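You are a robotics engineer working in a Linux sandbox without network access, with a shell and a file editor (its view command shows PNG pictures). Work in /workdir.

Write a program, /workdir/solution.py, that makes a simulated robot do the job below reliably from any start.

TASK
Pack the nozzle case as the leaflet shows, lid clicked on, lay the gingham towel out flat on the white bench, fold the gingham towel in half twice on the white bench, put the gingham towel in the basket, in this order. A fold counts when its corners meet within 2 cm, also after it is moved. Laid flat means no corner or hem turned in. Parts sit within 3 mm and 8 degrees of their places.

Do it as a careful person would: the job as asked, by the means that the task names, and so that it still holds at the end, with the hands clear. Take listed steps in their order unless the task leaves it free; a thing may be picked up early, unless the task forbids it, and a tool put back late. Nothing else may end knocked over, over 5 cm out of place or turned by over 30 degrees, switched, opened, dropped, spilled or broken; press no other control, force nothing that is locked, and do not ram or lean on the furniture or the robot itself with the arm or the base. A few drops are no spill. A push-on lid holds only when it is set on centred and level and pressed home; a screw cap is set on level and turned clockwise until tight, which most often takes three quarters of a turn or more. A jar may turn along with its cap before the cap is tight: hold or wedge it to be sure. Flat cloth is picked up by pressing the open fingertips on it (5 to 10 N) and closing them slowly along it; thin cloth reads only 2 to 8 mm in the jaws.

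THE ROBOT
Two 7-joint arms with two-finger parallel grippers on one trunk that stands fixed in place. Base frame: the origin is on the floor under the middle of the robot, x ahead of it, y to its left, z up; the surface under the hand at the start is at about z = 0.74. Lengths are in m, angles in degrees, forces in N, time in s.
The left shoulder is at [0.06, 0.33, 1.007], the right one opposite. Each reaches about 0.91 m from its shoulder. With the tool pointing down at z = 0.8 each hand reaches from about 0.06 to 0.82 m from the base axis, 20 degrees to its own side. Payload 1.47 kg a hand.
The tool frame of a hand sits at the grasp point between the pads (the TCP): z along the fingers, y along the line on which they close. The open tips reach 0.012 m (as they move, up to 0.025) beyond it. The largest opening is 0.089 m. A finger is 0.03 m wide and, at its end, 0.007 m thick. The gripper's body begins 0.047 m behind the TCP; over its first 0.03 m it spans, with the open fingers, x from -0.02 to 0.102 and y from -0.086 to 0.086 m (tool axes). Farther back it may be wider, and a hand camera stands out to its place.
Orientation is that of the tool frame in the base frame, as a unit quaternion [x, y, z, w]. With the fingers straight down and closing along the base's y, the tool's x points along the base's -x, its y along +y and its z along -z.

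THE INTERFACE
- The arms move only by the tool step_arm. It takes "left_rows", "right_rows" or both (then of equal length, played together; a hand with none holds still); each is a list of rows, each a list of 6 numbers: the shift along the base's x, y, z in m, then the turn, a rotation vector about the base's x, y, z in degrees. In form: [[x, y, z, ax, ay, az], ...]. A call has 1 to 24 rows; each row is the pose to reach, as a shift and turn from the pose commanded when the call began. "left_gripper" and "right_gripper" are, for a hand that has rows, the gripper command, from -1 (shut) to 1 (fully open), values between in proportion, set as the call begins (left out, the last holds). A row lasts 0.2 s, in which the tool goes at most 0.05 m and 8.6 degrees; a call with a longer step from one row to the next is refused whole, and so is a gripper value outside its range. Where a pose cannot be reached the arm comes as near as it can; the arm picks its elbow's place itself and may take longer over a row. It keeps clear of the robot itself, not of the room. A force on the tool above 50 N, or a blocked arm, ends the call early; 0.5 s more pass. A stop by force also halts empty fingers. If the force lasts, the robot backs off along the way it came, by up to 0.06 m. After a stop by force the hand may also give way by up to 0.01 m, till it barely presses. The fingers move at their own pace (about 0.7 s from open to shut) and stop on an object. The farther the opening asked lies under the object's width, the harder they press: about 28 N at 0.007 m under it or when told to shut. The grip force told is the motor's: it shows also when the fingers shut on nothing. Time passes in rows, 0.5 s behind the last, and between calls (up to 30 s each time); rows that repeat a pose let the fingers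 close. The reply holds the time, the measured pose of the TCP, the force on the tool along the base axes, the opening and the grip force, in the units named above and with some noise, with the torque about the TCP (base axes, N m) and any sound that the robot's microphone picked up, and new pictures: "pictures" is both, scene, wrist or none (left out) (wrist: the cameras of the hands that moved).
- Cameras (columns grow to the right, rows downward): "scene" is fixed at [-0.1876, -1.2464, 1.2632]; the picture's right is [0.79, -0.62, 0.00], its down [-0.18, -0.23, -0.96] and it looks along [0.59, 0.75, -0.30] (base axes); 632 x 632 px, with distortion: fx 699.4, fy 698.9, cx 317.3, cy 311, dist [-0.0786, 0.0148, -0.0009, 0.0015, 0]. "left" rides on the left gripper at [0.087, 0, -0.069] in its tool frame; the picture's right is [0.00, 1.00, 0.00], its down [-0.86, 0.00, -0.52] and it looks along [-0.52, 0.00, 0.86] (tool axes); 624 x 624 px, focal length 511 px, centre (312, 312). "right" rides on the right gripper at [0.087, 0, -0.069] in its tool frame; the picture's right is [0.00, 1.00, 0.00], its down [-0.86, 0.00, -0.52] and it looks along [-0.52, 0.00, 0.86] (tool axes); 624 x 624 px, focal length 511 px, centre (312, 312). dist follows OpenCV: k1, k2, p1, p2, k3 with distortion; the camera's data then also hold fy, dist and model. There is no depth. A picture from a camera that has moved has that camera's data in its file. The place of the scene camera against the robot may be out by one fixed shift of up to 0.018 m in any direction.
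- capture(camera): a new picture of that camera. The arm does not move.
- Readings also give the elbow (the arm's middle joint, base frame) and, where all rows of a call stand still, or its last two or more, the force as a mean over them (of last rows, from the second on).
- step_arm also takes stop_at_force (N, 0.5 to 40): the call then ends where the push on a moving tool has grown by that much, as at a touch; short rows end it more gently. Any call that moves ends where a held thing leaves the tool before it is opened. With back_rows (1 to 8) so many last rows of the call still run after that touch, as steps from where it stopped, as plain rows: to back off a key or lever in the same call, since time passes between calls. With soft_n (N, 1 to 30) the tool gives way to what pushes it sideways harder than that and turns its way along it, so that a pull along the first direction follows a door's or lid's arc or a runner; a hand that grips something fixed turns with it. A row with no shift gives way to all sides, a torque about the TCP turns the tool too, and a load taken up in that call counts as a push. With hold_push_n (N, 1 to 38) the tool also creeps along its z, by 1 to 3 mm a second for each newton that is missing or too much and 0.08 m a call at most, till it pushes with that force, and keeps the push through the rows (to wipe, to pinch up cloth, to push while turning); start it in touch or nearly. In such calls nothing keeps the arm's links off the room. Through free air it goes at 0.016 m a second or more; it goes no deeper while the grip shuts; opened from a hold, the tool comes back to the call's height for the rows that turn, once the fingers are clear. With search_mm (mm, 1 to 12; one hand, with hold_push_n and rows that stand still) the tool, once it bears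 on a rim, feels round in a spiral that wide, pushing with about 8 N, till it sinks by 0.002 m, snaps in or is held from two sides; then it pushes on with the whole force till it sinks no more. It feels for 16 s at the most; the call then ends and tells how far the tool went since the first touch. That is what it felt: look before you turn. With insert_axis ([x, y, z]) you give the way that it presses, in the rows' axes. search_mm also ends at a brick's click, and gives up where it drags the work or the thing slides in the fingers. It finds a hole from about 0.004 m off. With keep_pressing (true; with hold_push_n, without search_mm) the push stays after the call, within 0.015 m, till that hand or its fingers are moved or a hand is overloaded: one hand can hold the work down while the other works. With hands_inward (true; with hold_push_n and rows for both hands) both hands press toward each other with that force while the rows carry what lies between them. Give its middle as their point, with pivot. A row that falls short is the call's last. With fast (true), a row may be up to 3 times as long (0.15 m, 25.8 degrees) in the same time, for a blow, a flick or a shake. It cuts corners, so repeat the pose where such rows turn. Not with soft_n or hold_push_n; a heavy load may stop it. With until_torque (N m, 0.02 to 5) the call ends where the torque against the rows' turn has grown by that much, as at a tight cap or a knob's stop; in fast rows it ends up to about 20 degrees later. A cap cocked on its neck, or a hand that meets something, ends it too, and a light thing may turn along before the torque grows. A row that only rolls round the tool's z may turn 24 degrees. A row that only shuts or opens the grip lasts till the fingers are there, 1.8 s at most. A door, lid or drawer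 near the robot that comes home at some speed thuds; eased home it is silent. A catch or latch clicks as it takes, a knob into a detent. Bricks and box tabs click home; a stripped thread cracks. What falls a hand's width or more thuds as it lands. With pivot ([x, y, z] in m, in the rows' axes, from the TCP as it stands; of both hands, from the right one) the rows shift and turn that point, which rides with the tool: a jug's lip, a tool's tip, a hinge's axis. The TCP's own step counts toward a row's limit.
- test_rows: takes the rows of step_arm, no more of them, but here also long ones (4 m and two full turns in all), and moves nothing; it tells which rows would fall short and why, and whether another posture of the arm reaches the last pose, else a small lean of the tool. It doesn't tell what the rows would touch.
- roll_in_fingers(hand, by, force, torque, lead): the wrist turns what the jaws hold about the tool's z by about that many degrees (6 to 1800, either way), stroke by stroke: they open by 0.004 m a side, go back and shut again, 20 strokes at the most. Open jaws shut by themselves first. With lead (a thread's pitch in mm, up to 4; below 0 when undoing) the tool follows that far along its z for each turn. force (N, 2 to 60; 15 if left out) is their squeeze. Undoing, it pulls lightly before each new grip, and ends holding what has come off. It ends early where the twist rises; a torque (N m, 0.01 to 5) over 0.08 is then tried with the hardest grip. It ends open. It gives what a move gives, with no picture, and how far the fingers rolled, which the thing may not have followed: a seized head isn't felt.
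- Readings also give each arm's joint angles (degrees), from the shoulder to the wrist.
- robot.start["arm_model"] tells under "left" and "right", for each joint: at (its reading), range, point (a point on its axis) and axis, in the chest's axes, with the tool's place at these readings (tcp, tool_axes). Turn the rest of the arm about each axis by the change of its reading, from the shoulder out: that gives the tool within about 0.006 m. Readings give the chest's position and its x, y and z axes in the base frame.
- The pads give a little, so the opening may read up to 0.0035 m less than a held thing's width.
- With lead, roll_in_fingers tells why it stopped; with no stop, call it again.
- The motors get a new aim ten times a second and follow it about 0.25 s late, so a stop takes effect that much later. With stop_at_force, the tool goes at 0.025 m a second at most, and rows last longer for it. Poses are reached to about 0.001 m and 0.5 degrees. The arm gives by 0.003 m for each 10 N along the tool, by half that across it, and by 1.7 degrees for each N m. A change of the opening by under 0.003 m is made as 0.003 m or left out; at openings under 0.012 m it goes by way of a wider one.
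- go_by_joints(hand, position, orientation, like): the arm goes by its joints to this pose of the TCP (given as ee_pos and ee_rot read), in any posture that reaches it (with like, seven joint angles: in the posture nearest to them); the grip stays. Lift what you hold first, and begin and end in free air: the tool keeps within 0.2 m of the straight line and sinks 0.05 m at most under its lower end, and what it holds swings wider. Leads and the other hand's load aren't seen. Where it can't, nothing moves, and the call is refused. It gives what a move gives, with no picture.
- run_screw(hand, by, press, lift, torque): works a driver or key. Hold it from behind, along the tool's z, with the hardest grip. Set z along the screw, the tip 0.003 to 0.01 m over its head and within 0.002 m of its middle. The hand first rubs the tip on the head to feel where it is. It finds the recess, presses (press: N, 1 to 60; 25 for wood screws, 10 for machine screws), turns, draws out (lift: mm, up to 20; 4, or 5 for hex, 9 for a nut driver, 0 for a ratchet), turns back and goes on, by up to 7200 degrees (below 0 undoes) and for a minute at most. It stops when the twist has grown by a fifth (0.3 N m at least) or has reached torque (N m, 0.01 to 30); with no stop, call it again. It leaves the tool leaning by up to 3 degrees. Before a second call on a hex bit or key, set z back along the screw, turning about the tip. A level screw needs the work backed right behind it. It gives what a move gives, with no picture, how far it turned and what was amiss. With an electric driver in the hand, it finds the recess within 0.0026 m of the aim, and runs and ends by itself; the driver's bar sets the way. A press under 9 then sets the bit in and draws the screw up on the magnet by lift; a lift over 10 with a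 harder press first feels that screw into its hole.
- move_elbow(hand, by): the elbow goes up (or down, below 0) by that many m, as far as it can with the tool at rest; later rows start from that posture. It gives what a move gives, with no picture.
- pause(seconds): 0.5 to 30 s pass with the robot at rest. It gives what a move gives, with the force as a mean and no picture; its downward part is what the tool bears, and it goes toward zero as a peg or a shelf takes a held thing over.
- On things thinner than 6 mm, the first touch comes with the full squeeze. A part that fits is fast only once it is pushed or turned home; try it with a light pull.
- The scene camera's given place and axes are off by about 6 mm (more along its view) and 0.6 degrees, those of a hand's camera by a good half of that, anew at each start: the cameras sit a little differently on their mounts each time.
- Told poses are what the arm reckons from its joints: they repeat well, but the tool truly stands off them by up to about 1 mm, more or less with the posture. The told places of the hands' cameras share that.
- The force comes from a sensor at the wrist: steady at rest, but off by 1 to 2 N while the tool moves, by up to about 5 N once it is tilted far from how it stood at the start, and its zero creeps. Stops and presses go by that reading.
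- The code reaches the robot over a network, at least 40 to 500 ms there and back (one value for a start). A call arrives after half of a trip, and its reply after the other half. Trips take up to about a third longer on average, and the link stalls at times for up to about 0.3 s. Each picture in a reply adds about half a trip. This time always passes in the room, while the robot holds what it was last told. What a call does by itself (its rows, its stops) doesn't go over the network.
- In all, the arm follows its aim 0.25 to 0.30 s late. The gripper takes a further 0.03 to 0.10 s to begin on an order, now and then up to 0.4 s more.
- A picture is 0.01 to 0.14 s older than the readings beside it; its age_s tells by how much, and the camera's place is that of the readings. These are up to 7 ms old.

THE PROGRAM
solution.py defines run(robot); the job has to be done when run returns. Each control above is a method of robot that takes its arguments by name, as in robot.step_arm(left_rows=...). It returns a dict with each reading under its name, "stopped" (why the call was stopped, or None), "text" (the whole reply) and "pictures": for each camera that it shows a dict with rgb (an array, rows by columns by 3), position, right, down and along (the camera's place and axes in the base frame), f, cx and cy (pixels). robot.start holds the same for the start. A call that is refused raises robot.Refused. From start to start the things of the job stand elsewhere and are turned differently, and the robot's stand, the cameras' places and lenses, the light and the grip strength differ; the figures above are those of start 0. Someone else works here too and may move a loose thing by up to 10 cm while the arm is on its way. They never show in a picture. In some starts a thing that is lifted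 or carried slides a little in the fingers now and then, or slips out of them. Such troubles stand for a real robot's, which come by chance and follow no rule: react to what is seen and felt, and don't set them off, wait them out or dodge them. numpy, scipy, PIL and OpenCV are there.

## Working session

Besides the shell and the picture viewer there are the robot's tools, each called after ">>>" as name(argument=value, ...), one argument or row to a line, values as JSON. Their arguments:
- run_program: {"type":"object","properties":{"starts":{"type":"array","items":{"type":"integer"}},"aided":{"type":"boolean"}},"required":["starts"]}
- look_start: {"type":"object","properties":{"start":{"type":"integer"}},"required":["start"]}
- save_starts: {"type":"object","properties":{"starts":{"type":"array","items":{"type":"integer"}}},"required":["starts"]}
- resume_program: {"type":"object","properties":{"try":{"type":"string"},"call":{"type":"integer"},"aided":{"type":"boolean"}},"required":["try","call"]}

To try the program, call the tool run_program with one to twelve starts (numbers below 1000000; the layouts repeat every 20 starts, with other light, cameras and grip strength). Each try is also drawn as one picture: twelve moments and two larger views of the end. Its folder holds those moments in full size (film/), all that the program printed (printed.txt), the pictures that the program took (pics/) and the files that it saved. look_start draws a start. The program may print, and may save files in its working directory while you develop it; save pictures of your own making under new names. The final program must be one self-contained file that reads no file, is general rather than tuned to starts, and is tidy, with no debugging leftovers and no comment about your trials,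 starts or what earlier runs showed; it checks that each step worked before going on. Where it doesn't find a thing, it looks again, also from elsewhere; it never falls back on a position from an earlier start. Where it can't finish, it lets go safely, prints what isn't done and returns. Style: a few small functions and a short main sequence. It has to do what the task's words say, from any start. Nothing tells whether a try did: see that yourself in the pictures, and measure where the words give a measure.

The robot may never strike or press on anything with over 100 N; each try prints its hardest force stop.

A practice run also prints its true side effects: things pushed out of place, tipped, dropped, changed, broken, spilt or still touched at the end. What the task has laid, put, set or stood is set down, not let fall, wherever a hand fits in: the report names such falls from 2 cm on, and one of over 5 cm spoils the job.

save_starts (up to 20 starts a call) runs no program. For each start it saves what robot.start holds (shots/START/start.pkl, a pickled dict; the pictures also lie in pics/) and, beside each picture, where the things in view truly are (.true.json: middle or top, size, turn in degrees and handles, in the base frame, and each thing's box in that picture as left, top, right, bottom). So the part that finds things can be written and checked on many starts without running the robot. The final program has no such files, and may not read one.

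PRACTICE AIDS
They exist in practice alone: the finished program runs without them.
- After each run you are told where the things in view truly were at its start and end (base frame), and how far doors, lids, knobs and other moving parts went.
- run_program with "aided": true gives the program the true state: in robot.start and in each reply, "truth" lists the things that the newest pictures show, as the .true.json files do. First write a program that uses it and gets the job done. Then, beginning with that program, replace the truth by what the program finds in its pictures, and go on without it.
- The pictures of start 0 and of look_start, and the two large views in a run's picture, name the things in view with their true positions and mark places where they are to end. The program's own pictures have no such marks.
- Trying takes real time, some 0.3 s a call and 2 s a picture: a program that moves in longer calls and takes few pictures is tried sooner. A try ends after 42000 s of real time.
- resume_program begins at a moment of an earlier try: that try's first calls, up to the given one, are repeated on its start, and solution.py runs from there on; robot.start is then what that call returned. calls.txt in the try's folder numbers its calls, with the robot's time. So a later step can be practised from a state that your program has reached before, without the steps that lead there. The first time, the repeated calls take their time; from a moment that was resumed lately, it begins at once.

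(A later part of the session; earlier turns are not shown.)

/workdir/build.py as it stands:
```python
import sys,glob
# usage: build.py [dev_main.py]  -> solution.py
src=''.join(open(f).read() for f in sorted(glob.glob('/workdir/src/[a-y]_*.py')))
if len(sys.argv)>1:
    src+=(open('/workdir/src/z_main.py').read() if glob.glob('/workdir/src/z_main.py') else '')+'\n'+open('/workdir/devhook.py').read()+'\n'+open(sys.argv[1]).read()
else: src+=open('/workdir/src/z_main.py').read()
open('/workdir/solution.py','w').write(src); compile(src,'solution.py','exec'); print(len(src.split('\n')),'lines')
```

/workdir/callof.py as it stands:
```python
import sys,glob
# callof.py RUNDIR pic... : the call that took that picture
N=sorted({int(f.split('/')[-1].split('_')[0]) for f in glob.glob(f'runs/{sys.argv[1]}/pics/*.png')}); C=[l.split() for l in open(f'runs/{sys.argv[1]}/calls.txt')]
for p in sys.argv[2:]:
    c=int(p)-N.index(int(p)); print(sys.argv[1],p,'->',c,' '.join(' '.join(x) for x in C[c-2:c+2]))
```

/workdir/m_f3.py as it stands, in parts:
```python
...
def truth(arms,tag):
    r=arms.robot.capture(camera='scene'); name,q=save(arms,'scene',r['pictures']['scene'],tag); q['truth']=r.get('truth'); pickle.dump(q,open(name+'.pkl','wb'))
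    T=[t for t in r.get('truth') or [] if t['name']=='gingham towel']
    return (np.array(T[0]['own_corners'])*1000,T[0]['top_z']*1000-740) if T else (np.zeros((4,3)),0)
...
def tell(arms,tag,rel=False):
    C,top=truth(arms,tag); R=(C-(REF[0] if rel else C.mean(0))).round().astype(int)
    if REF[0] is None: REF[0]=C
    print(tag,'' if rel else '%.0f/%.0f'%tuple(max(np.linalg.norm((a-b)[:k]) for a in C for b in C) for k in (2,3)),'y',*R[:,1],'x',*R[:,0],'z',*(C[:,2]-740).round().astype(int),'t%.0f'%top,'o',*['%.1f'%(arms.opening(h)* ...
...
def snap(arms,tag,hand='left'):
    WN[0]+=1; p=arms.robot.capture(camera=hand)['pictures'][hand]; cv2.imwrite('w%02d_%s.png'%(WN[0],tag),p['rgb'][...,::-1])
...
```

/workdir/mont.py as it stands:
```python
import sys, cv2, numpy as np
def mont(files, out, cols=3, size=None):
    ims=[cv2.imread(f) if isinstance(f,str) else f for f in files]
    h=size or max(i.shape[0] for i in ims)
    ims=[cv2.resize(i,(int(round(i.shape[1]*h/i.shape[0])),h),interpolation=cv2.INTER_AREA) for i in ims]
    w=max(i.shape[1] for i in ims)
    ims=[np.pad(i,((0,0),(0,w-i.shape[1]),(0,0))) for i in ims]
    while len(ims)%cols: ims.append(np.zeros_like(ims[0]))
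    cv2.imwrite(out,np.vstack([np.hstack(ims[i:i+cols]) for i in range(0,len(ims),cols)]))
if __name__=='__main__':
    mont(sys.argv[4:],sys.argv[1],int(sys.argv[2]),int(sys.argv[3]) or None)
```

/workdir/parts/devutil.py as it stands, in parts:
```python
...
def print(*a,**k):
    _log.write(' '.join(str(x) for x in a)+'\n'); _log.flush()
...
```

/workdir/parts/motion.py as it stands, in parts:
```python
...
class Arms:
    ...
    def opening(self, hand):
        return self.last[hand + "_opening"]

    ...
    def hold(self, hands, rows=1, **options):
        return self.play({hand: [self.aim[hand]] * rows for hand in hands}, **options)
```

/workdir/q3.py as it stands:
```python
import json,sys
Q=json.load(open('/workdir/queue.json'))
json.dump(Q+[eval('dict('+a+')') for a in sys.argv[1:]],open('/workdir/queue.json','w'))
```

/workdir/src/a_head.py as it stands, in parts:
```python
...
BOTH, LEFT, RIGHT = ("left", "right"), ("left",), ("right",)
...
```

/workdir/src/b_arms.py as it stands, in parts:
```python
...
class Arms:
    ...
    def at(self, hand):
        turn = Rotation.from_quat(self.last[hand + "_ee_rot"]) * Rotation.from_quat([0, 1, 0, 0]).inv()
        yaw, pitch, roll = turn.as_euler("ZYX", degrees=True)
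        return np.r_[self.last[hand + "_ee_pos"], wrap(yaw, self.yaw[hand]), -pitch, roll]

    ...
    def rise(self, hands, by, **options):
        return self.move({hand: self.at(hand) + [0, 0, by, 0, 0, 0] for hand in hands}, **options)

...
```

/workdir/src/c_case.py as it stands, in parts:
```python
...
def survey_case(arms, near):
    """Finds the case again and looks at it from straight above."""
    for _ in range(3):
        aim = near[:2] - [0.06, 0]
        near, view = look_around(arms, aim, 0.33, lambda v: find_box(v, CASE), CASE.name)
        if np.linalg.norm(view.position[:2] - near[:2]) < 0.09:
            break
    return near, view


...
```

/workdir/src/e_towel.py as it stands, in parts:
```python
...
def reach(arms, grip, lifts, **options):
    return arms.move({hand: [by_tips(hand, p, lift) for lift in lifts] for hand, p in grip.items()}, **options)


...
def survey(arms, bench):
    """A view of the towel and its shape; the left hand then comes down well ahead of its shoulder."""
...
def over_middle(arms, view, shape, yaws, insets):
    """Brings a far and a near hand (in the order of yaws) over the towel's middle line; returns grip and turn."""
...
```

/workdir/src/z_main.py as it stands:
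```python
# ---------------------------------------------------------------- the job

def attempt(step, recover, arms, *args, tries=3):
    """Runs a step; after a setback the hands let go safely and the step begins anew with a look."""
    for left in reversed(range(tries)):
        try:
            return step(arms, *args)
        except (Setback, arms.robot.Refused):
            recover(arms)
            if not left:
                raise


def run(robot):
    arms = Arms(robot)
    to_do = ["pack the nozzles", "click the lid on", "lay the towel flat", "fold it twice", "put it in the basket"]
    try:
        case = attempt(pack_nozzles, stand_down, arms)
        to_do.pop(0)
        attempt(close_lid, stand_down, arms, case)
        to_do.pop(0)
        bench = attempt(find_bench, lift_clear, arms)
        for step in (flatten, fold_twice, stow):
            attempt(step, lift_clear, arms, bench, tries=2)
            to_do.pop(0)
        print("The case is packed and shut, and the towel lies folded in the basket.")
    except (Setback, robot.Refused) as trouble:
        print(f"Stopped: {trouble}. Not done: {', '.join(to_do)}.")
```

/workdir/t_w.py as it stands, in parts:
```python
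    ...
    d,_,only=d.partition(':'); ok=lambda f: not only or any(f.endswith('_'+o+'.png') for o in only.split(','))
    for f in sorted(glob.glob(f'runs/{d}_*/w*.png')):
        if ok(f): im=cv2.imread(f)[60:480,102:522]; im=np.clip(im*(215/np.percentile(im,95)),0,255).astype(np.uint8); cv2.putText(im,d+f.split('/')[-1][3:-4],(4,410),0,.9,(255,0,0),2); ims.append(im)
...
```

View /workdir/v/a.png

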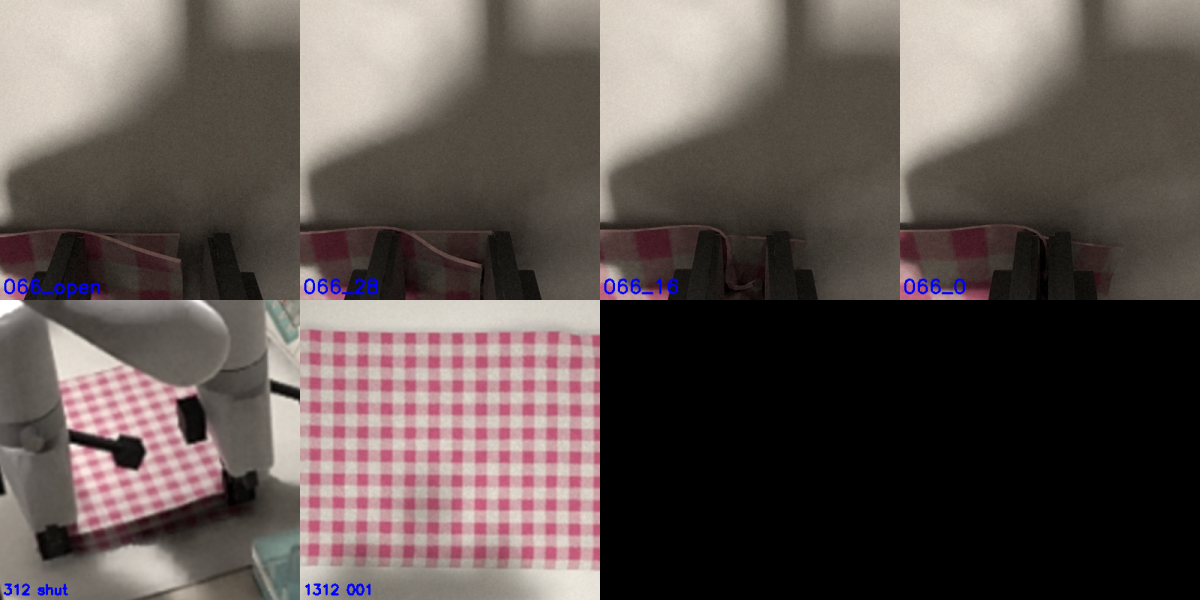

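```bash
cd /workdir && cp f3var.py f3var_drape.py; cat > f3var.py <<'E'
def experiment(arms,bench,v):
    view,shape=survey(arms,bench); tell(arms,'once')
    grip,turn=over_middle(arms,view,shape,{"left":180,"right":180},(0.03,0.011))
    C0,_=truth(arms,'x'); base={h:p.copy() for h,p in grip.items()}
    for n,t in enumerate(v['trials']):
        C,_=truth(arms,'x'); d=(C.mean(0)-C0.mean(0))/1000
        grip={h:p+[d[0],d[1]+t['k']*.0157+t.get('off',0),0,0,0,0] for h,p in base.items()}
        grip['left'][0]+=.03-t.get('ins',.03); grip['left'][4]+=t.get('pitch',0); w=t.get('w',.043); push=t.get('push',8)
        reach(arms,grip,[.015],width=w); reach(arms,grip,[0],step=.005,stop_at_force=4)
        hands=LEFT if t.get('solo') else BOTH
        arms.hold(hands,rows=4,hold_push_n=push); off=arms.at('left')[1]*1000-C[:,1].mean()-t['k']*15.7
        W=t.get('widths',(w-.008,w-.018))
        for x in W: arms.hold(hands,hold_push_n=push,width=x)
        snap(arms,str(n)); D,top=truth(arms,'x'); D=D-C
        print(n,t,'off %.1f outer %.0f inner %.0f'%(off,D[3,1]-D[0,1],D[2,1]-D[1,1]),'o%.0f z%.1f'%(arms.opening('left')*1000,arms.at('left')[2]*1000-764.5))
        for x in (w-.009,w+.002): arms.hold(hands,hold_push_n=push,width=x)
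        reach(arms,grip,[.015])
E
B="bench=(.35,.0115,.255)"; echo '[]' > queue.json; python3 q3.py "$B,trials=[dict(k=0),dict(k=3,push=20),dict(k=-3,ins=.016),dict(k=6,ins=.06),dict(k=-6,push=3),dict(k=2,w=.036),dict(k=-2,widths=[.025]),dict(k=5,ins=.016,push=20),dict(k=-5,ins=.006),dict(k=0,push=20),dict(k=-4,pitch=-8,ins=.02),dict(k=4,pitch=8,ins=.02)]"; python3 build.py m_f3.py
```

```text
1155 lines
```

>>> resume_program(
  try="060_start1312",
  call=319,
  aided=true,
)

```text
start 1312: the program ran to its end; ended at 552 s after 31 calls; force stops 0; side effects: none; picture: runs/067_start1312/film.png
truly, at the start (base frame, m): nozzle case middle [0.605, -0.347, 0.76], turned -91.0 degrees; large piping nozzle middle [0.521, -0.281, 0.764], turned -91.0 degrees; large piping nozzle middle [0.455, -0.323, 0.764], turned -91.0 degrees; large piping nozzle middle [0.52, -0.367, 0.764], turned -91.0 degrees; large piping nozzle middle [0.454, -0.409, 0.764], turned -91.0 degrees; small piping nozzle middle [0.456, -0.28, 0.759], turned -91.0 degrees; small piping nozzle middle [0.52, -0.324, 0.759], turned -91.0 degrees; small piping nozzle middle [0.455, -0.366, 0.759], turned -91.0 degrees; small piping nozzle middle [0.519, -0.41, 0.759], turned -91.0 degrees; nozzle case lid middle [0.69, -0.348, 0.769], turned -91.0 degrees; gingham towel middle [0.554, -0.027, 0.762], its own corners [[0.541, -0.003, 0.741], [0.623, -0.15, 0.745], [0.474, -0.132, 0.741], [0.517, 0.143, 0.761]], 21% lying open; white bench top [0.696, -0.005, 0.74], turned -90.0 degrees; basket top [0.534, 0.402, 0.745], turned -83.0 degrees; draining tray middle [0.565, -0.346, 0.744], turned -91.0 degrees
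truly, at the end (base frame, m): nozzle case middle [0.612, -0.346, 0.76], turned -92.0 degrees; large piping nozzle middle [0.625, -0.291, 0.776], turned -92.0 degrees; large piping nozzle middle [0.623, -0.366, 0.776], turned -89.0 degrees; large piping nozzle middle [0.624, -0.327, 0.776], turned -90.0 degrees; large piping nozzle middle [0.622, -0.401, 0.776], turned -89.0 degrees; small piping nozzle middle [0.597, -0.364, 0.771], turned -89.0 degrees; small piping nozzle middle [0.598, -0.327, 0.771], turned -89.0 degrees; small piping nozzle middle [0.596, -0.4, 0.771], turned -100.0 degrees; small piping nozzle middle [0.6, -0.29, 0.771], turned -91.0 degrees; nozzle case lid middle [0.612, -0.346, 0.776], turned -92.0 degrees; gingham towel middle [0.515, -0.001, 0.742], its own corners [[0.633, 0.149, 0.742], [0.632, 0.151, 0.741], [0.625, -0.158, 0.741], [0.627, -0.157, 0.747]], 50% lying open; white bench top [0.696, -0.005, 0.74], turned -90.0 degrees; basket top [0.534, 0.402, 0.745], turned -83.0 degrees; nozzle leaflet middle [0.863, -0.004, 0.873], turned -85.0 degrees; basket middle [0.534, 0.402, 0.762], turned -83.0 degrees; draining tray middle [0.562, -0.346, 0.744], turned -91.0 degrees
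{'bench': [0.35, 0.0115, 0.255], 'trials': [{'k': 0}, {'k': 3, 'push': 20}, {'k': -3, 'ins': 0.016}, {'k': 6, 'ins': 0.06}, {'k': -6, 'push': 3}, {'k': 2, 'w': 0.036}, {'k': -2, 'widths': [0.025]}, {'k': 5, 'ins': 0.016, 'push': 20}, {'k': -5, 'ins': 0.006}, {'k': 0, 'push': 20}, {'k': -4, 'pitch': -8, 'ins': 0.02}, {'k': 4, 'pitch': 8, 'ins': 0.02}]}
once 315/315 y 156 158 -157 -157 x 4 3 -5 -3 z 2 1 1 7 t12 o 88.8 88.8
0 {'k': 0} off 0.8 outer 17 inner 17 o25 z2.2
1 {'k': 3, 'push': 20} off 0.6 outer 16 inner 15 o26 z1.9
SETBACK stopped in row 1 (right hand): the held thing left the tool; the commanded pose is now the measured one
```

```bash
cd /workdir && cat > t_h.py <<'E'
import sys,glob,cv2,numpy as np
from mont import mont
# t_h.py cols RUN... : strips of the wrist pictures around the fingertips
ims=[]
for d in sys.argv[2:]:
    for f in sorted(glob.glob(f'runs/{d}_*/w*.png')):
        im=cv2.imread(f)[270:430,162:462]; im=np.clip(im*(200/np.percentile(im,95)),0,255).astype(np.uint8); cv2.putText(im,f.split('/')[-1][4:-4],(4,20),0,.7,(255,0,0),2); ims.append(im)
mont(ims,'v/a.png',int(sys.argv[1]))
E
python3 t_h.py 4 $(ls runs | tail -1 | cut -c1-3)
```

```text
(no output)
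```

View /workdir/v/a.png

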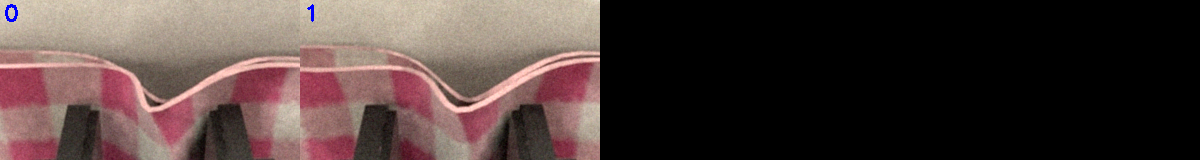

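```bash
cd /workdir && python3 - <<'E'
s=open('f3var.py').read()
s=s.replace("        reach(arms,grip,[.015])\n","        for _ in range(3):\n            try: reach(arms,grip,[.015]); break\n            except Setback: pass\n")
open('f3var.py','w').write(s)
E
B="bench=(.35,.0115,.255)"; echo '[]' > queue.json; python3 q3.py "$B,trials=[dict(k=0),dict(k=3,push=20),dict(k=-3,ins=.016),dict(k=6,ins=.06),dict(k=-6,push=3),dict(k=2,w=.036),dict(k=-2,widths=[.025]),dict(k=5,ins=.016,push=20),dict(k=-5,ins=.006),dict(k=0,push=20),dict(k=-4,pitch=-8,ins=.02),dict(k=4,pitch=8,ins=.02)]"; python3 build.py m_f3.py; grep -n STOP -B8 runs/067*/log.txt | cut -c1-200 | tail -10
```

```text
1155 lines
26-    536.6 l[0.6022, -0.0029, 0.778]y179 F[0.6, 0.0, -0.2] o44.8 e[0.28, 0.22, 1.18] r[0.4066, -0.0075, 0.7803]y179 F[-0.2, 0.5, -0.2] o45.1 e[0.18, -0.24, 1.27]   
27-    538.1 l[0.6038, 0.0418, 0.7856]y180 F[0.5, 0.4, -0.2] o42.1 e[0.27, 0.24, 1.2] r[0.4079, 0.0392, 0.7847]y179 F[0.0, 0.1, -0.3] o42.4 e[0.19, -0.23, 1.26] w0.043  
28-    539.6 l[0.6041, 0.0428, 0.7688]y179 F[0.4, 0.5, -0.1] o42.1 e[0.27, 0.23, 1.19] r[0.4084, 0.0404, 0.7696]y179 F[-0.1, 0.3, 0.0] o42.4 e[0.19, -0.22, 1.25]  {'stop_at_force': 4} 
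29-    541.0 l[0.6084, 0.0402, 0.7647]y179 F[-2.5, 1.2, 17.7] o44.0 e[0.28, 0.23, 1.19] r[0.4111, 0.0432, 0.7653]y179 F[-2.7, -2.2, 18.8] o44.8 e[0.2, -0.22, 1.25]  {'hold_push_n': 20} 
30-    542.1 l[0.609, 0.0392, 0.7656]y179 F[-2.4, 1.2, 20.1] o35.6 e[0.28, 0.23, 1.19] r[0.4121, 0.0442, 0.7661]y180 F[-1.2, -1.5, 19.8] o36.7 e[0.2, -0.22, 1.25] w0.035 {'hold_push_n': 20} 
31-    543.9 l[0.6101, 0.0401, 0.7664]y180 F[-1.2, 2.5, 20.3] o25.7 e[0.28, 0.23, 1.19] r[0.4129, 0.0435, 0.7671]y179 F[-0.7, -1.7, 19.7] o25.7 e[0.19, -0.22, 1.25] w0.025 {'hold_push_n': 20} 
32-    545.2 l[0.6099, 0.0392, 0.7649]y179 F[-0.8, 0.4, 18.0] o35.9 e[0.28, 0.23, 1.19] r[0.4126, 0.0439, 0.7657]y179 F[0.0, -0.5, 16.8] o35.6 e[0.19, -0.22, 1.25] w0.034 {'hold_push_n': 20} 
33-    550.9 l[0.6092, 0.0402, 0.7622]y180 F[1.0, -0.2, 14.2] o47.5 e[0.28, 0.23, 1.19] r[0.4123, 0.0438, 0.7634]y179 F[1.5, 0.6, 12.5] o47.5 e[0.2, -0.22, 1.25] w0.045 {'hold_push_n': 20} 
34:    552.0 l[0.5988, 0.0442, 0.7723]y179 F[0.7, 0.5, -0.4] o43.5 e[0.27, 0.24, 1.19] r[0.4034, 0.0365, 0.7753]y180 F[0.0, 0.1, -0.3] o44.8 e[0.19, -0.22, 1.25]   STOP stopped in row 1 (right hand): 
```

>>> resume_program(
  try="060_start1312",
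  call=319,
  aided=true,
)

```text
start 1312: the program ran to its end; ended at 683 s after 143 calls; force stops 0; side effects: none; picture: runs/068_start1312/film.png
truly, at the start (base frame, m): nozzle case middle [0.605, -0.347, 0.76], turned -91.0 degrees; large piping nozzle middle [0.521, -0.281, 0.764], turned -91.0 degrees; large piping nozzle middle [0.455, -0.323, 0.764], turned -91.0 degrees; large piping nozzle middle [0.52, -0.367, 0.764], turned -91.0 degrees; large piping nozzle middle [0.454, -0.409, 0.764], turned -91.0 degrees; small piping nozzle middle [0.456, -0.28, 0.759], turned -91.0 degrees; small piping nozzle middle [0.52, -0.324, 0.759], turned -91.0 degrees; small piping nozzle middle [0.455, -0.366, 0.759], turned -91.0 degrees; small piping nozzle middle [0.519, -0.41, 0.759], turned -91.0 degrees; nozzle case lid middle [0.69, -0.348, 0.769], turned -91.0 degrees; gingham towel middle [0.554, -0.027, 0.762], its own corners [[0.541, -0.003, 0.741], [0.623, -0.15, 0.745], [0.474, -0.132, 0.741], [0.517, 0.143, 0.761]], 21% lying open; white bench top [0.696, -0.005, 0.74], turned -90.0 degrees; basket top [0.534, 0.402, 0.745], turned -83.0 degrees; draining tray middle [0.565, -0.346, 0.744], turned -91.0 degrees
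truly, at the end (base frame, m): nozzle case middle [0.612, -0.346, 0.76], turned -92.0 degrees; large piping nozzle middle [0.625, -0.291, 0.776], turned -92.0 degrees; large piping nozzle middle [0.623, -0.366, 0.776], turned -89.0 degrees; large piping nozzle middle [0.624, -0.327, 0.776], turned -90.0 degrees; large piping nozzle middle [0.622, -0.401, 0.776], turned -89.0 degrees; small piping nozzle middle [0.597, -0.364, 0.771], turned -89.0 degrees; small piping nozzle middle [0.598, -0.327, 0.771], turned -89.0 degrees; small piping nozzle middle [0.596, -0.4, 0.771], turned -100.0 degrees; small piping nozzle middle [0.6, -0.29, 0.771], turned -91.0 degrees; nozzle case lid middle [0.612, -0.346, 0.776], turned -92.0 degrees; gingham towel middle [0.525, 0.0, 0.743], its own corners [[0.657, 0.124, 0.742], [0.655, 0.128, 0.741], [0.627, -0.156, 0.741], [0.631, -0.142, 0.749]], 47% lying open; white bench top [0.696, -0.005, 0.74], turned -90.0 degrees; basket top [0.534, 0.402, 0.745], turned -83.0 degrees; nozzle leaflet middle [0.863, -0.004, 0.873], turned -85.0 degrees; basket middle [0.534, 0.402, 0.762], turned -83.0 degrees; draining tray middle [0.562, -0.346, 0.744], turned -91.0 degrees
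{'bench': [0.35, 0.0115, 0.255], 'trials': [{'k': 0}, {'k': 3, 'push': 20}, {'k': -3, 'ins': 0.016}, {'k': 6, 'ins': 0.06}, {'k': -6, 'push': 3}, {'k': 2, 'w': 0.036}, {'k': -2, 'widths': [0.025]}, {'k': 5, 'ins': 0.016, 'push': 20}, {'k': -5, 'ins': 0.006}, {'k': 0, 'push': 20}, {'k': -4, 'pitch': -8, 'ins': 0.02}, {'k': 4, 'pitch': 8, 'ins': 0.02}]}
once 315/315 y 156 158 -157 -157 x 4 3 -5 -3 z 2 1 1 7 t12 o 88.8 88.8
0 {'k': 0} off 2.0 outer 15 inner 11 o25 z2.1
1 {'k': 3, 'push': 20} off 0.5 outer 13 inner 14 o25 z1.9
2 {'k': -3, 'ins': 0.016} off 0.0 outer 14 inner 14 o25 z2.3
3 {'k': 6, 'ins': 0.06} off 3.2 outer 13 inner 12 o23 z2.1
4 {'k': -6, 'push': 3} off 2.2 outer 18 inner 17 o22 z2.7
5 {'k': 2, 'w': 0.036} off 2.9 outer 7 inner 6 o19 z2.5
6 {'k': -2, 'widths': [0.025]} off 0.9 outer 14 inner 11 o25 z2.1
7 {'k': 5, 'ins': 0.016, 'push': 20} off 1.5 outer 11 inner 11 o26 z2.4
8 {'k': -5, 'ins': 0.006} off 1.7 outer 4 inner 3 o25 z2.2
9 {'k': 0, 'push': 20} off 0.7 outer 14 inner 13 o26 z1.9
10 {'k': -4, 'pitch': -8, 'ins': 0.02} off 1.7 outer 5 inner 4 o24 z3.8
11 {'k': 4, 'pitch': 8, 'ins': 0.02} off 3.7 outer 18 inner 13 o23 z3.8
```

```bash
cd /workdir && python3 t_h.py 4 $(ls runs | tail -1 | cut -c1-3)
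```

```text
(no output)
```

View /workdir/v/a.png

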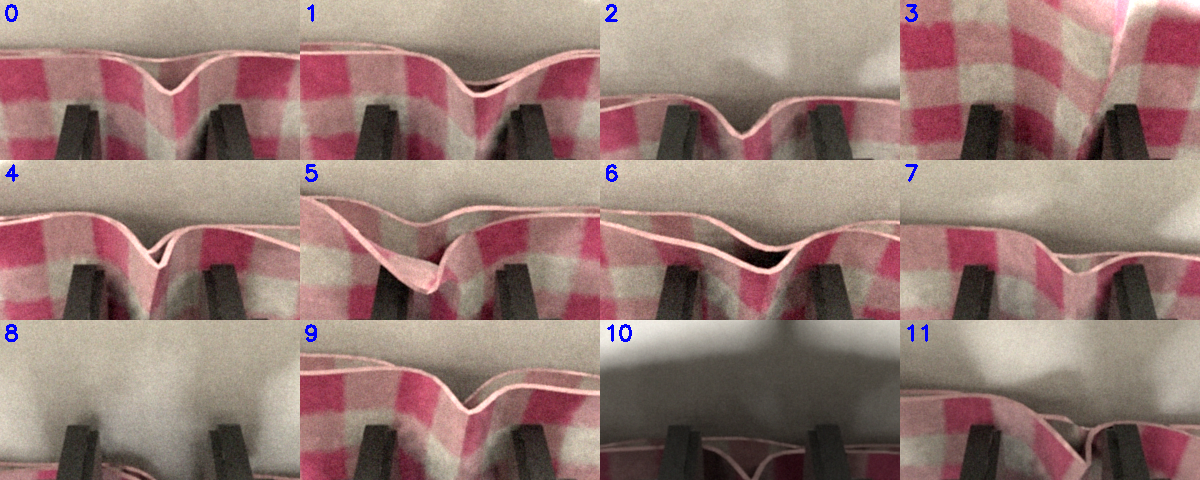

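```bash
cd /workdir; sed -n 218,237p runs/060_start1313/calls.txt | tr '\n' ';'; echo; for s in 1301 1306 1312 1314; do python3 callof.py 060_start$s $(ls runs/060_start$s/pics | grep "_right.png" | tail -2 | cut -d_ -f1); done; python3 - <<'E'
import cv2,numpy as np
from mont import mont
ims=[]
for s,n in ((1301,312),(1306,336),(1306,364),(1312,369),(1314,317),(1314,345)):
    import glob
    F=[f for f in sorted(glob.glob(f'runs/060_start{s}/pics/*_right.png')) if abs(int(f.split('/')[-1][:3])-n)<4]
    im=cv2.imread(F[0].replace('right','left'))[100:460,60:564]; im=np.clip(im*(215/np.percentile(im,95)),0,255).astype(np.uint8); cv2.putText(im,F[0][15:-10],(4,30),0,.9,(255,0,0),2); ims.append(im)
mont(ims,'v/a.png',3,300)
E
```

```text
218 326.4 s move_elbow;219 327.2 s step_arm;220 329.6 s step_arm;221 332.8 s step_arm;222 333.8 s move_elbow;223 336.4 s step_arm;224 339.0 s step_arm;225 340.4 s step_arm;226 341.6 s move_elbow;227 342.6 s step_arm;228 345.2 s step_arm;229 347.8 s step_arm;230 349.6 s step_arm;231 351.0 s step_arm;232 352.0 s step_arm;233 355.4 s step_arm;234 356.4 s move_elbow;235 358.4 s go_by_joints;236 359.1 s step_arm;237 361.2 s step_arm;
060_start1301 363 -> 314 313 533.1 s step_arm 314 535.3 s step_arm 315 538.1 s step_arm 316 539.7 s step_arm
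060_start1301 382 -> 331 330 572.5 s move_elbow 331 573.3 s step_arm 332 576.4 s step_arm 333 579.1 s step_arm
060_start1306 336 -> 286 285 502.4 s step_arm 286 503.6 s move_elbow 287 507.2 s step_arm 288 508.2 s step_arm
060_start1306 364 -> 312 311 546.7 s step_arm 312 547.6 s step_arm 313 550.0 s step_arm 314 550.9 s step_arm
060_start1312 348 -> 303 302 470.9 s step_arm 303 472.6 s step_arm 304 474.7 s step_arm 305 478.1 s step_arm
060_start1312 369 -> 322 321 516.6 s step_arm 322 518.2 s step_arm 323 520.0 s step_arm 324 523.5 s step_arm
060_start1314 317 -> 272 271 478.3 s step_arm 272 479.9 s step_arm 273 480.8 s step_arm 274 481.9 s step_arm
060_start1314 345 -> 298 297 520.0 s step_arm 298 521.3 s step_arm 299 522.2 s step_arm 300 524.0 s step_arm
```

View /workdir/v/a.png

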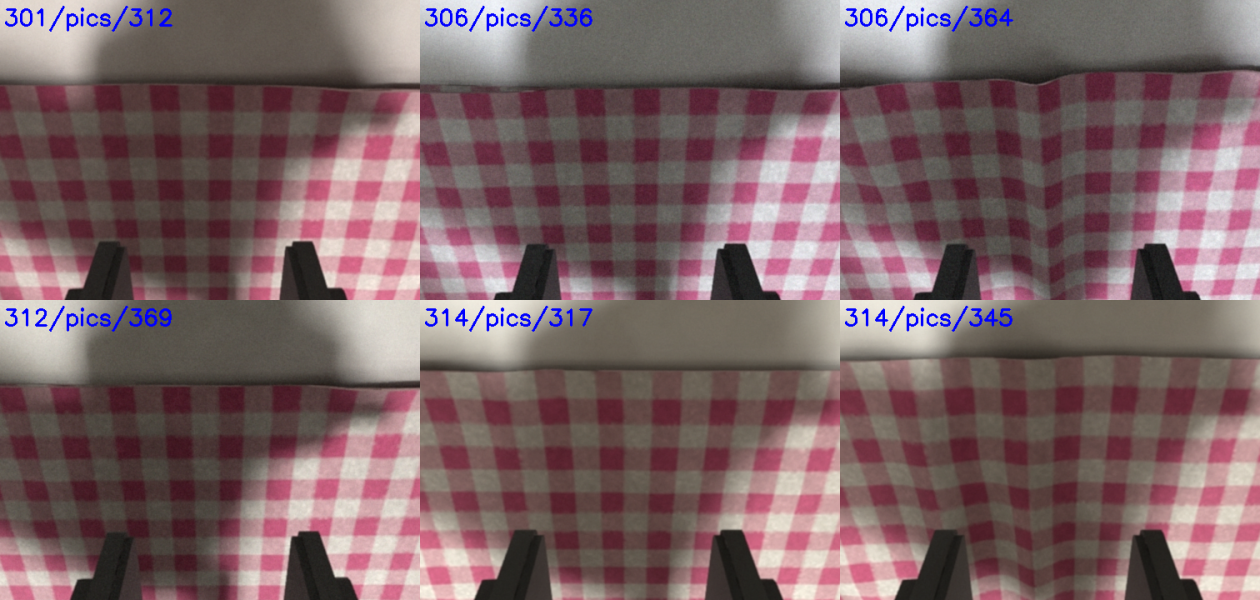

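```bash
cd /workdir && cp f3var.py f3var_trials.py; cat > f3var.py <<'E'
def experiment(arms,bench,v):
    print(arms.robot.start['text'][:700].replace('\n','; '))
    tell(arms,'now'); snap(arms,'left'); snap(arms,'right','right')
    if v.get('up'): arms.rise(BOTH,v['up'],step=.03,rest=2); tell(arms,'up'); snap(arms,'up'); snap(arms,'upr','right')
E
echo '[]' > queue.json; python3 q3.py "bench=(.2,0,.25)" "bench=(.35,.0115,.255),up=.15"; python3 build.py m_f3.py
```

```text
1155 lines
```

>>> resume_program(
  try="060_start1313",
  call=227,
  aided=true,
)

```text
start 1313: the program ran to its end; ended at 343 s after 3 calls; force stops 0; side effects: none; picture: runs/069_start1313/film.png
truly, at the start (base frame, m): nozzle case middle [0.453, -0.385, 0.76], turned -93.0 degrees; large piping nozzle middle [0.372, -0.316, 0.764], turned -93.0 degrees; large piping nozzle middle [0.305, -0.355, 0.764], turned -93.0 degrees; large piping nozzle middle [0.367, -0.402, 0.764], turned -93.0 degrees; large piping nozzle middle [0.3, -0.441, 0.764], turned -93.0 degrees; small piping nozzle middle [0.307, -0.312, 0.759], turned -93.0 degrees; small piping nozzle middle [0.37, -0.359, 0.759], turned -93.0 degrees; small piping nozzle middle [0.302, -0.398, 0.759], turned -93.0 degrees; small piping nozzle middle [0.365, -0.445, 0.759], turned -93.0 degrees; nozzle case lid middle [0.538, -0.39, 0.769], turned -93.0 degrees; gingham towel middle [0.404, -0.027, 0.762], its own corners [[0.391, -0.002, 0.741], [0.473, -0.15, 0.745], [0.324, -0.132, 0.741], [0.367, 0.143, 0.761]], 21% lying open; white bench top [0.546, -0.005, 0.74], turned -90.0 degrees; nozzle leaflet middle [0.716, -0.041, 0.873], turned -84.0 degrees; draining tray middle [0.413,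 -0.383, 0.744], turned -93.0 degrees; basket middle [0.399, 0.371, 0.762], turned -89.0 degrees
truly, at the end (base frame, m): nozzle case middle [0.463, -0.384, 0.76], turned -93.0 degrees; large piping nozzle middle [0.477, -0.329, 0.776], turned -89.0 degrees; large piping nozzle middle [0.474, -0.404, 0.776], turned -92.0 degrees; large piping nozzle middle [0.477, -0.366, 0.776], turned -84.0 degrees; large piping nozzle middle [0.472, -0.44, 0.776], turned -92.0 degrees; small piping nozzle middle [0.452, -0.328, 0.771], turned -93.0 degrees; small piping nozzle middle [0.449, -0.402, 0.771], turned -87.0 degrees; small piping nozzle middle [0.45, -0.364, 0.771], turned -92.0 degrees; small piping nozzle middle [0.447, -0.439, 0.771], turned -87.0 degrees; nozzle case lid middle [0.463, -0.384, 0.776], turned -93.0 degrees; gingham towel middle [0.367, -0.034, 0.741], its own corners [[0.215, 0.206, 0.741], [0.211, -0.252, 0.741], [0.512, -0.277, 0.743], [0.526, 0.193, 0.757]], 95% lying open; white bench top [0.546, -0.005, 0.74], turned -90.0 degrees; draining tray middle [0.416, -0.383, 0.744], turned -93.0 degrees; basket middle [0.399, 0.371, 0.762], turned -89.0 degrees
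{'bench': [0.2, 0, 0.25]}
time_s: 342.6; left_ee_pos: [0.2259, 0.2036, 0.8385]; left_ee_rot: [0.708, -0.704, -0.049, 0.006]; left_contact_force: [0.1, 0.1, -0.1]; left_wrist_torque: [-0.02, 0.01, 0.01]; left_opening: 0.0; left_gripper_force: 22.7; left_joint angles: [48.9, -40.7, -14.0, 172.2, -11.2, 53.9, -44.0]; left_elbow: [-0.0309, 0.4529, 1.2621]; right_ee_pos: [0.2321, -0.2464, 0.8392]; right_ee_rot: [0.703, 0.711, 0.002, -0.001]; right_contact_force: [0.0, 0.0, -0.1]; right_wrist_torque: [0.01, 0.0, -0.01]; right_opening: 0.0; right_gripper_force: 22.1; right_joint angles: [61.2, -68.3, -46.4, 176.8, -45.4, 70.4, -31.9]; right_elbow: [-0.0311, -0.5749, 1.1491]; left joints allow a turn about the tool's z of: [170.0, -270.0]; ri
now 567/567 y 238 -220 -244 226 x -151 -155 146 160 z 1 1 3 17 t17 o 0.0 0.0
```

>>> resume_program(
  try="060_start1312",
  call=331,
  aided=true,
)

```text
start 1312: the program ran to its end; ended at 536 s after 7 calls; force stops 0; side effects: nz towel is still touched; picture: runs/070_start1312/film.png
truly, at the start (base frame, m): nozzle case middle [0.605, -0.347, 0.76], turned -91.0 degrees; large piping nozzle middle [0.521, -0.281, 0.764], turned -91.0 degrees; large piping nozzle middle [0.455, -0.323, 0.764], turned -91.0 degrees; large piping nozzle middle [0.52, -0.367, 0.764], turned -91.0 degrees; large piping nozzle middle [0.454, -0.409, 0.764], turned -91.0 degrees; small piping nozzle middle [0.456, -0.28, 0.759], turned -91.0 degrees; small piping nozzle middle [0.52, -0.324, 0.759], turned -91.0 degrees; small piping nozzle middle [0.455, -0.366, 0.759], turned -91.0 degrees; small piping nozzle middle [0.519, -0.41, 0.759], turned -91.0 degrees; nozzle case lid middle [0.69, -0.348, 0.769], turned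 -91.0 degrees; gingham towel middle [0.554, -0.027, 0.762], its own corners [[0.541, -0.003, 0.741], [0.623, -0.15, 0.745], [0.474, -0.132, 0.741], [0.517, 0.143, 0.761]], 21% lying open; white bench top [0.696, -0.005, 0.74], turned -90.0 degrees; basket top [0.534, 0.402, 0.745], turned -83.0 degrees; draining tray middle [0.565, -0.346, 0.744], turned -91.0 degrees
truly, at the end (base frame, m): nozzle case middle [0.612, -0.346, 0.76], turned -92.0 degrees; large piping nozzle middle [0.625, -0.291, 0.776], turned -92.0 degrees; large piping nozzle middle [0.623, -0.366, 0.776], turned -89.0 degrees; large piping nozzle middle [0.624, -0.327, 0.776], turned -90.0 degrees; large piping nozzle middle [0.622, -0.401, 0.776], turned -89.0 degrees; small piping nozzle middle [0.597, -0.364, 0.771], turned -89.0 degrees; small piping nozzle middle [0.598, -0.327, 0.771], turned -89.0 degrees; small piping nozzle middle [0.596, -0.4, 0.771], turned -100.0 degrees; small piping nozzle middle [0.6, -0.29, 0.771], turned -91.0 degrees; nozzle case lid middle [0.612, -0.346, 0.776], turned -92.0 degrees; gingham towel middle [0.514, -0.005, 0.845], its own corners [[0.632, 0.011, 0.776], [0.616, 0.006, 0.755], [0.631, 0.01, 0.782], [0.631, -0.013, 0.78]], 8% lying open; white bench top [0.696, -0.005, 0.74], turned -90.0 degrees; basket top [0.534, 0.402, 0.745], turned -83.0 degrees; nozzle leaflet middle [0.863, -0.004, 0.873], turned -85.0 degrees; draining tray middle [0.562, -0.346, 0.744], turned -91.0 degrees
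{'bench': [0.35, 0.0115, 0.255], 'up': 0.15}
time_s: 532.1; left_ee_pos: [0.6031, -0.0035, 0.7881]; left_ee_rot: [1.0, -0.003, 0.001, -0.001]; left_contact_force: [0.2, 0.3, -0.3]; left_wrist_torque: [-0.04, 0.1, -0.03]; left_opening: 0.0032; left_gripper_force: 20.0; left_joint angles: [26.4, 44.4, 6.9, 83.1, -6.2, 52.9, 34.8]; left_elbow: [0.2742, 0.2171, 1.1802]; right_ee_pos: [0.4074, -0.0064, 0.7882]; right_ee_rot: [1.0, -0.005, 0.0, 0.001]; right_contact_force: [0.5, 0.2, -0.1]; right_wrist_torque: [-0.04, -0.01, -0.01]; right_opening: 0.0024; right_gripper_force: 19.9; right_joint angles: [32.9, 17.8, 10.0, 127.2, -5.3, 35.4, 47.4]; right_elbow: [0.172, -0.2469, 1.27]; left joints allow a turn about the tool's z of: [230.0, -160.0]; right joints 
now 281/281 y 136 142 -139 -138 x -1 -3 2 2 z 2 1 1 7 t42 o 3.2 2.4
up 35/43 y 10 5 10 -25 x 4 -12 4 4 z 36 15 42 42 t192 o 3.2 2.4
```

```bash
cd /workdir && python3 - <<'E'
import glob,cv2,numpy as np
from mont import mont
ims=[]
for d in sorted(glob.glob('runs/*'))[-2:]:
    for f in sorted(glob.glob(d+'/w*.png')):
        im=cv2.imread(f)[100:480,122:502]; ims.append(np.clip(im*(215/np.percentile(im,95)),0,255).astype(np.uint8))
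mont(ims,'v/a.png',3,380)
E
```

```text
(no output)
```

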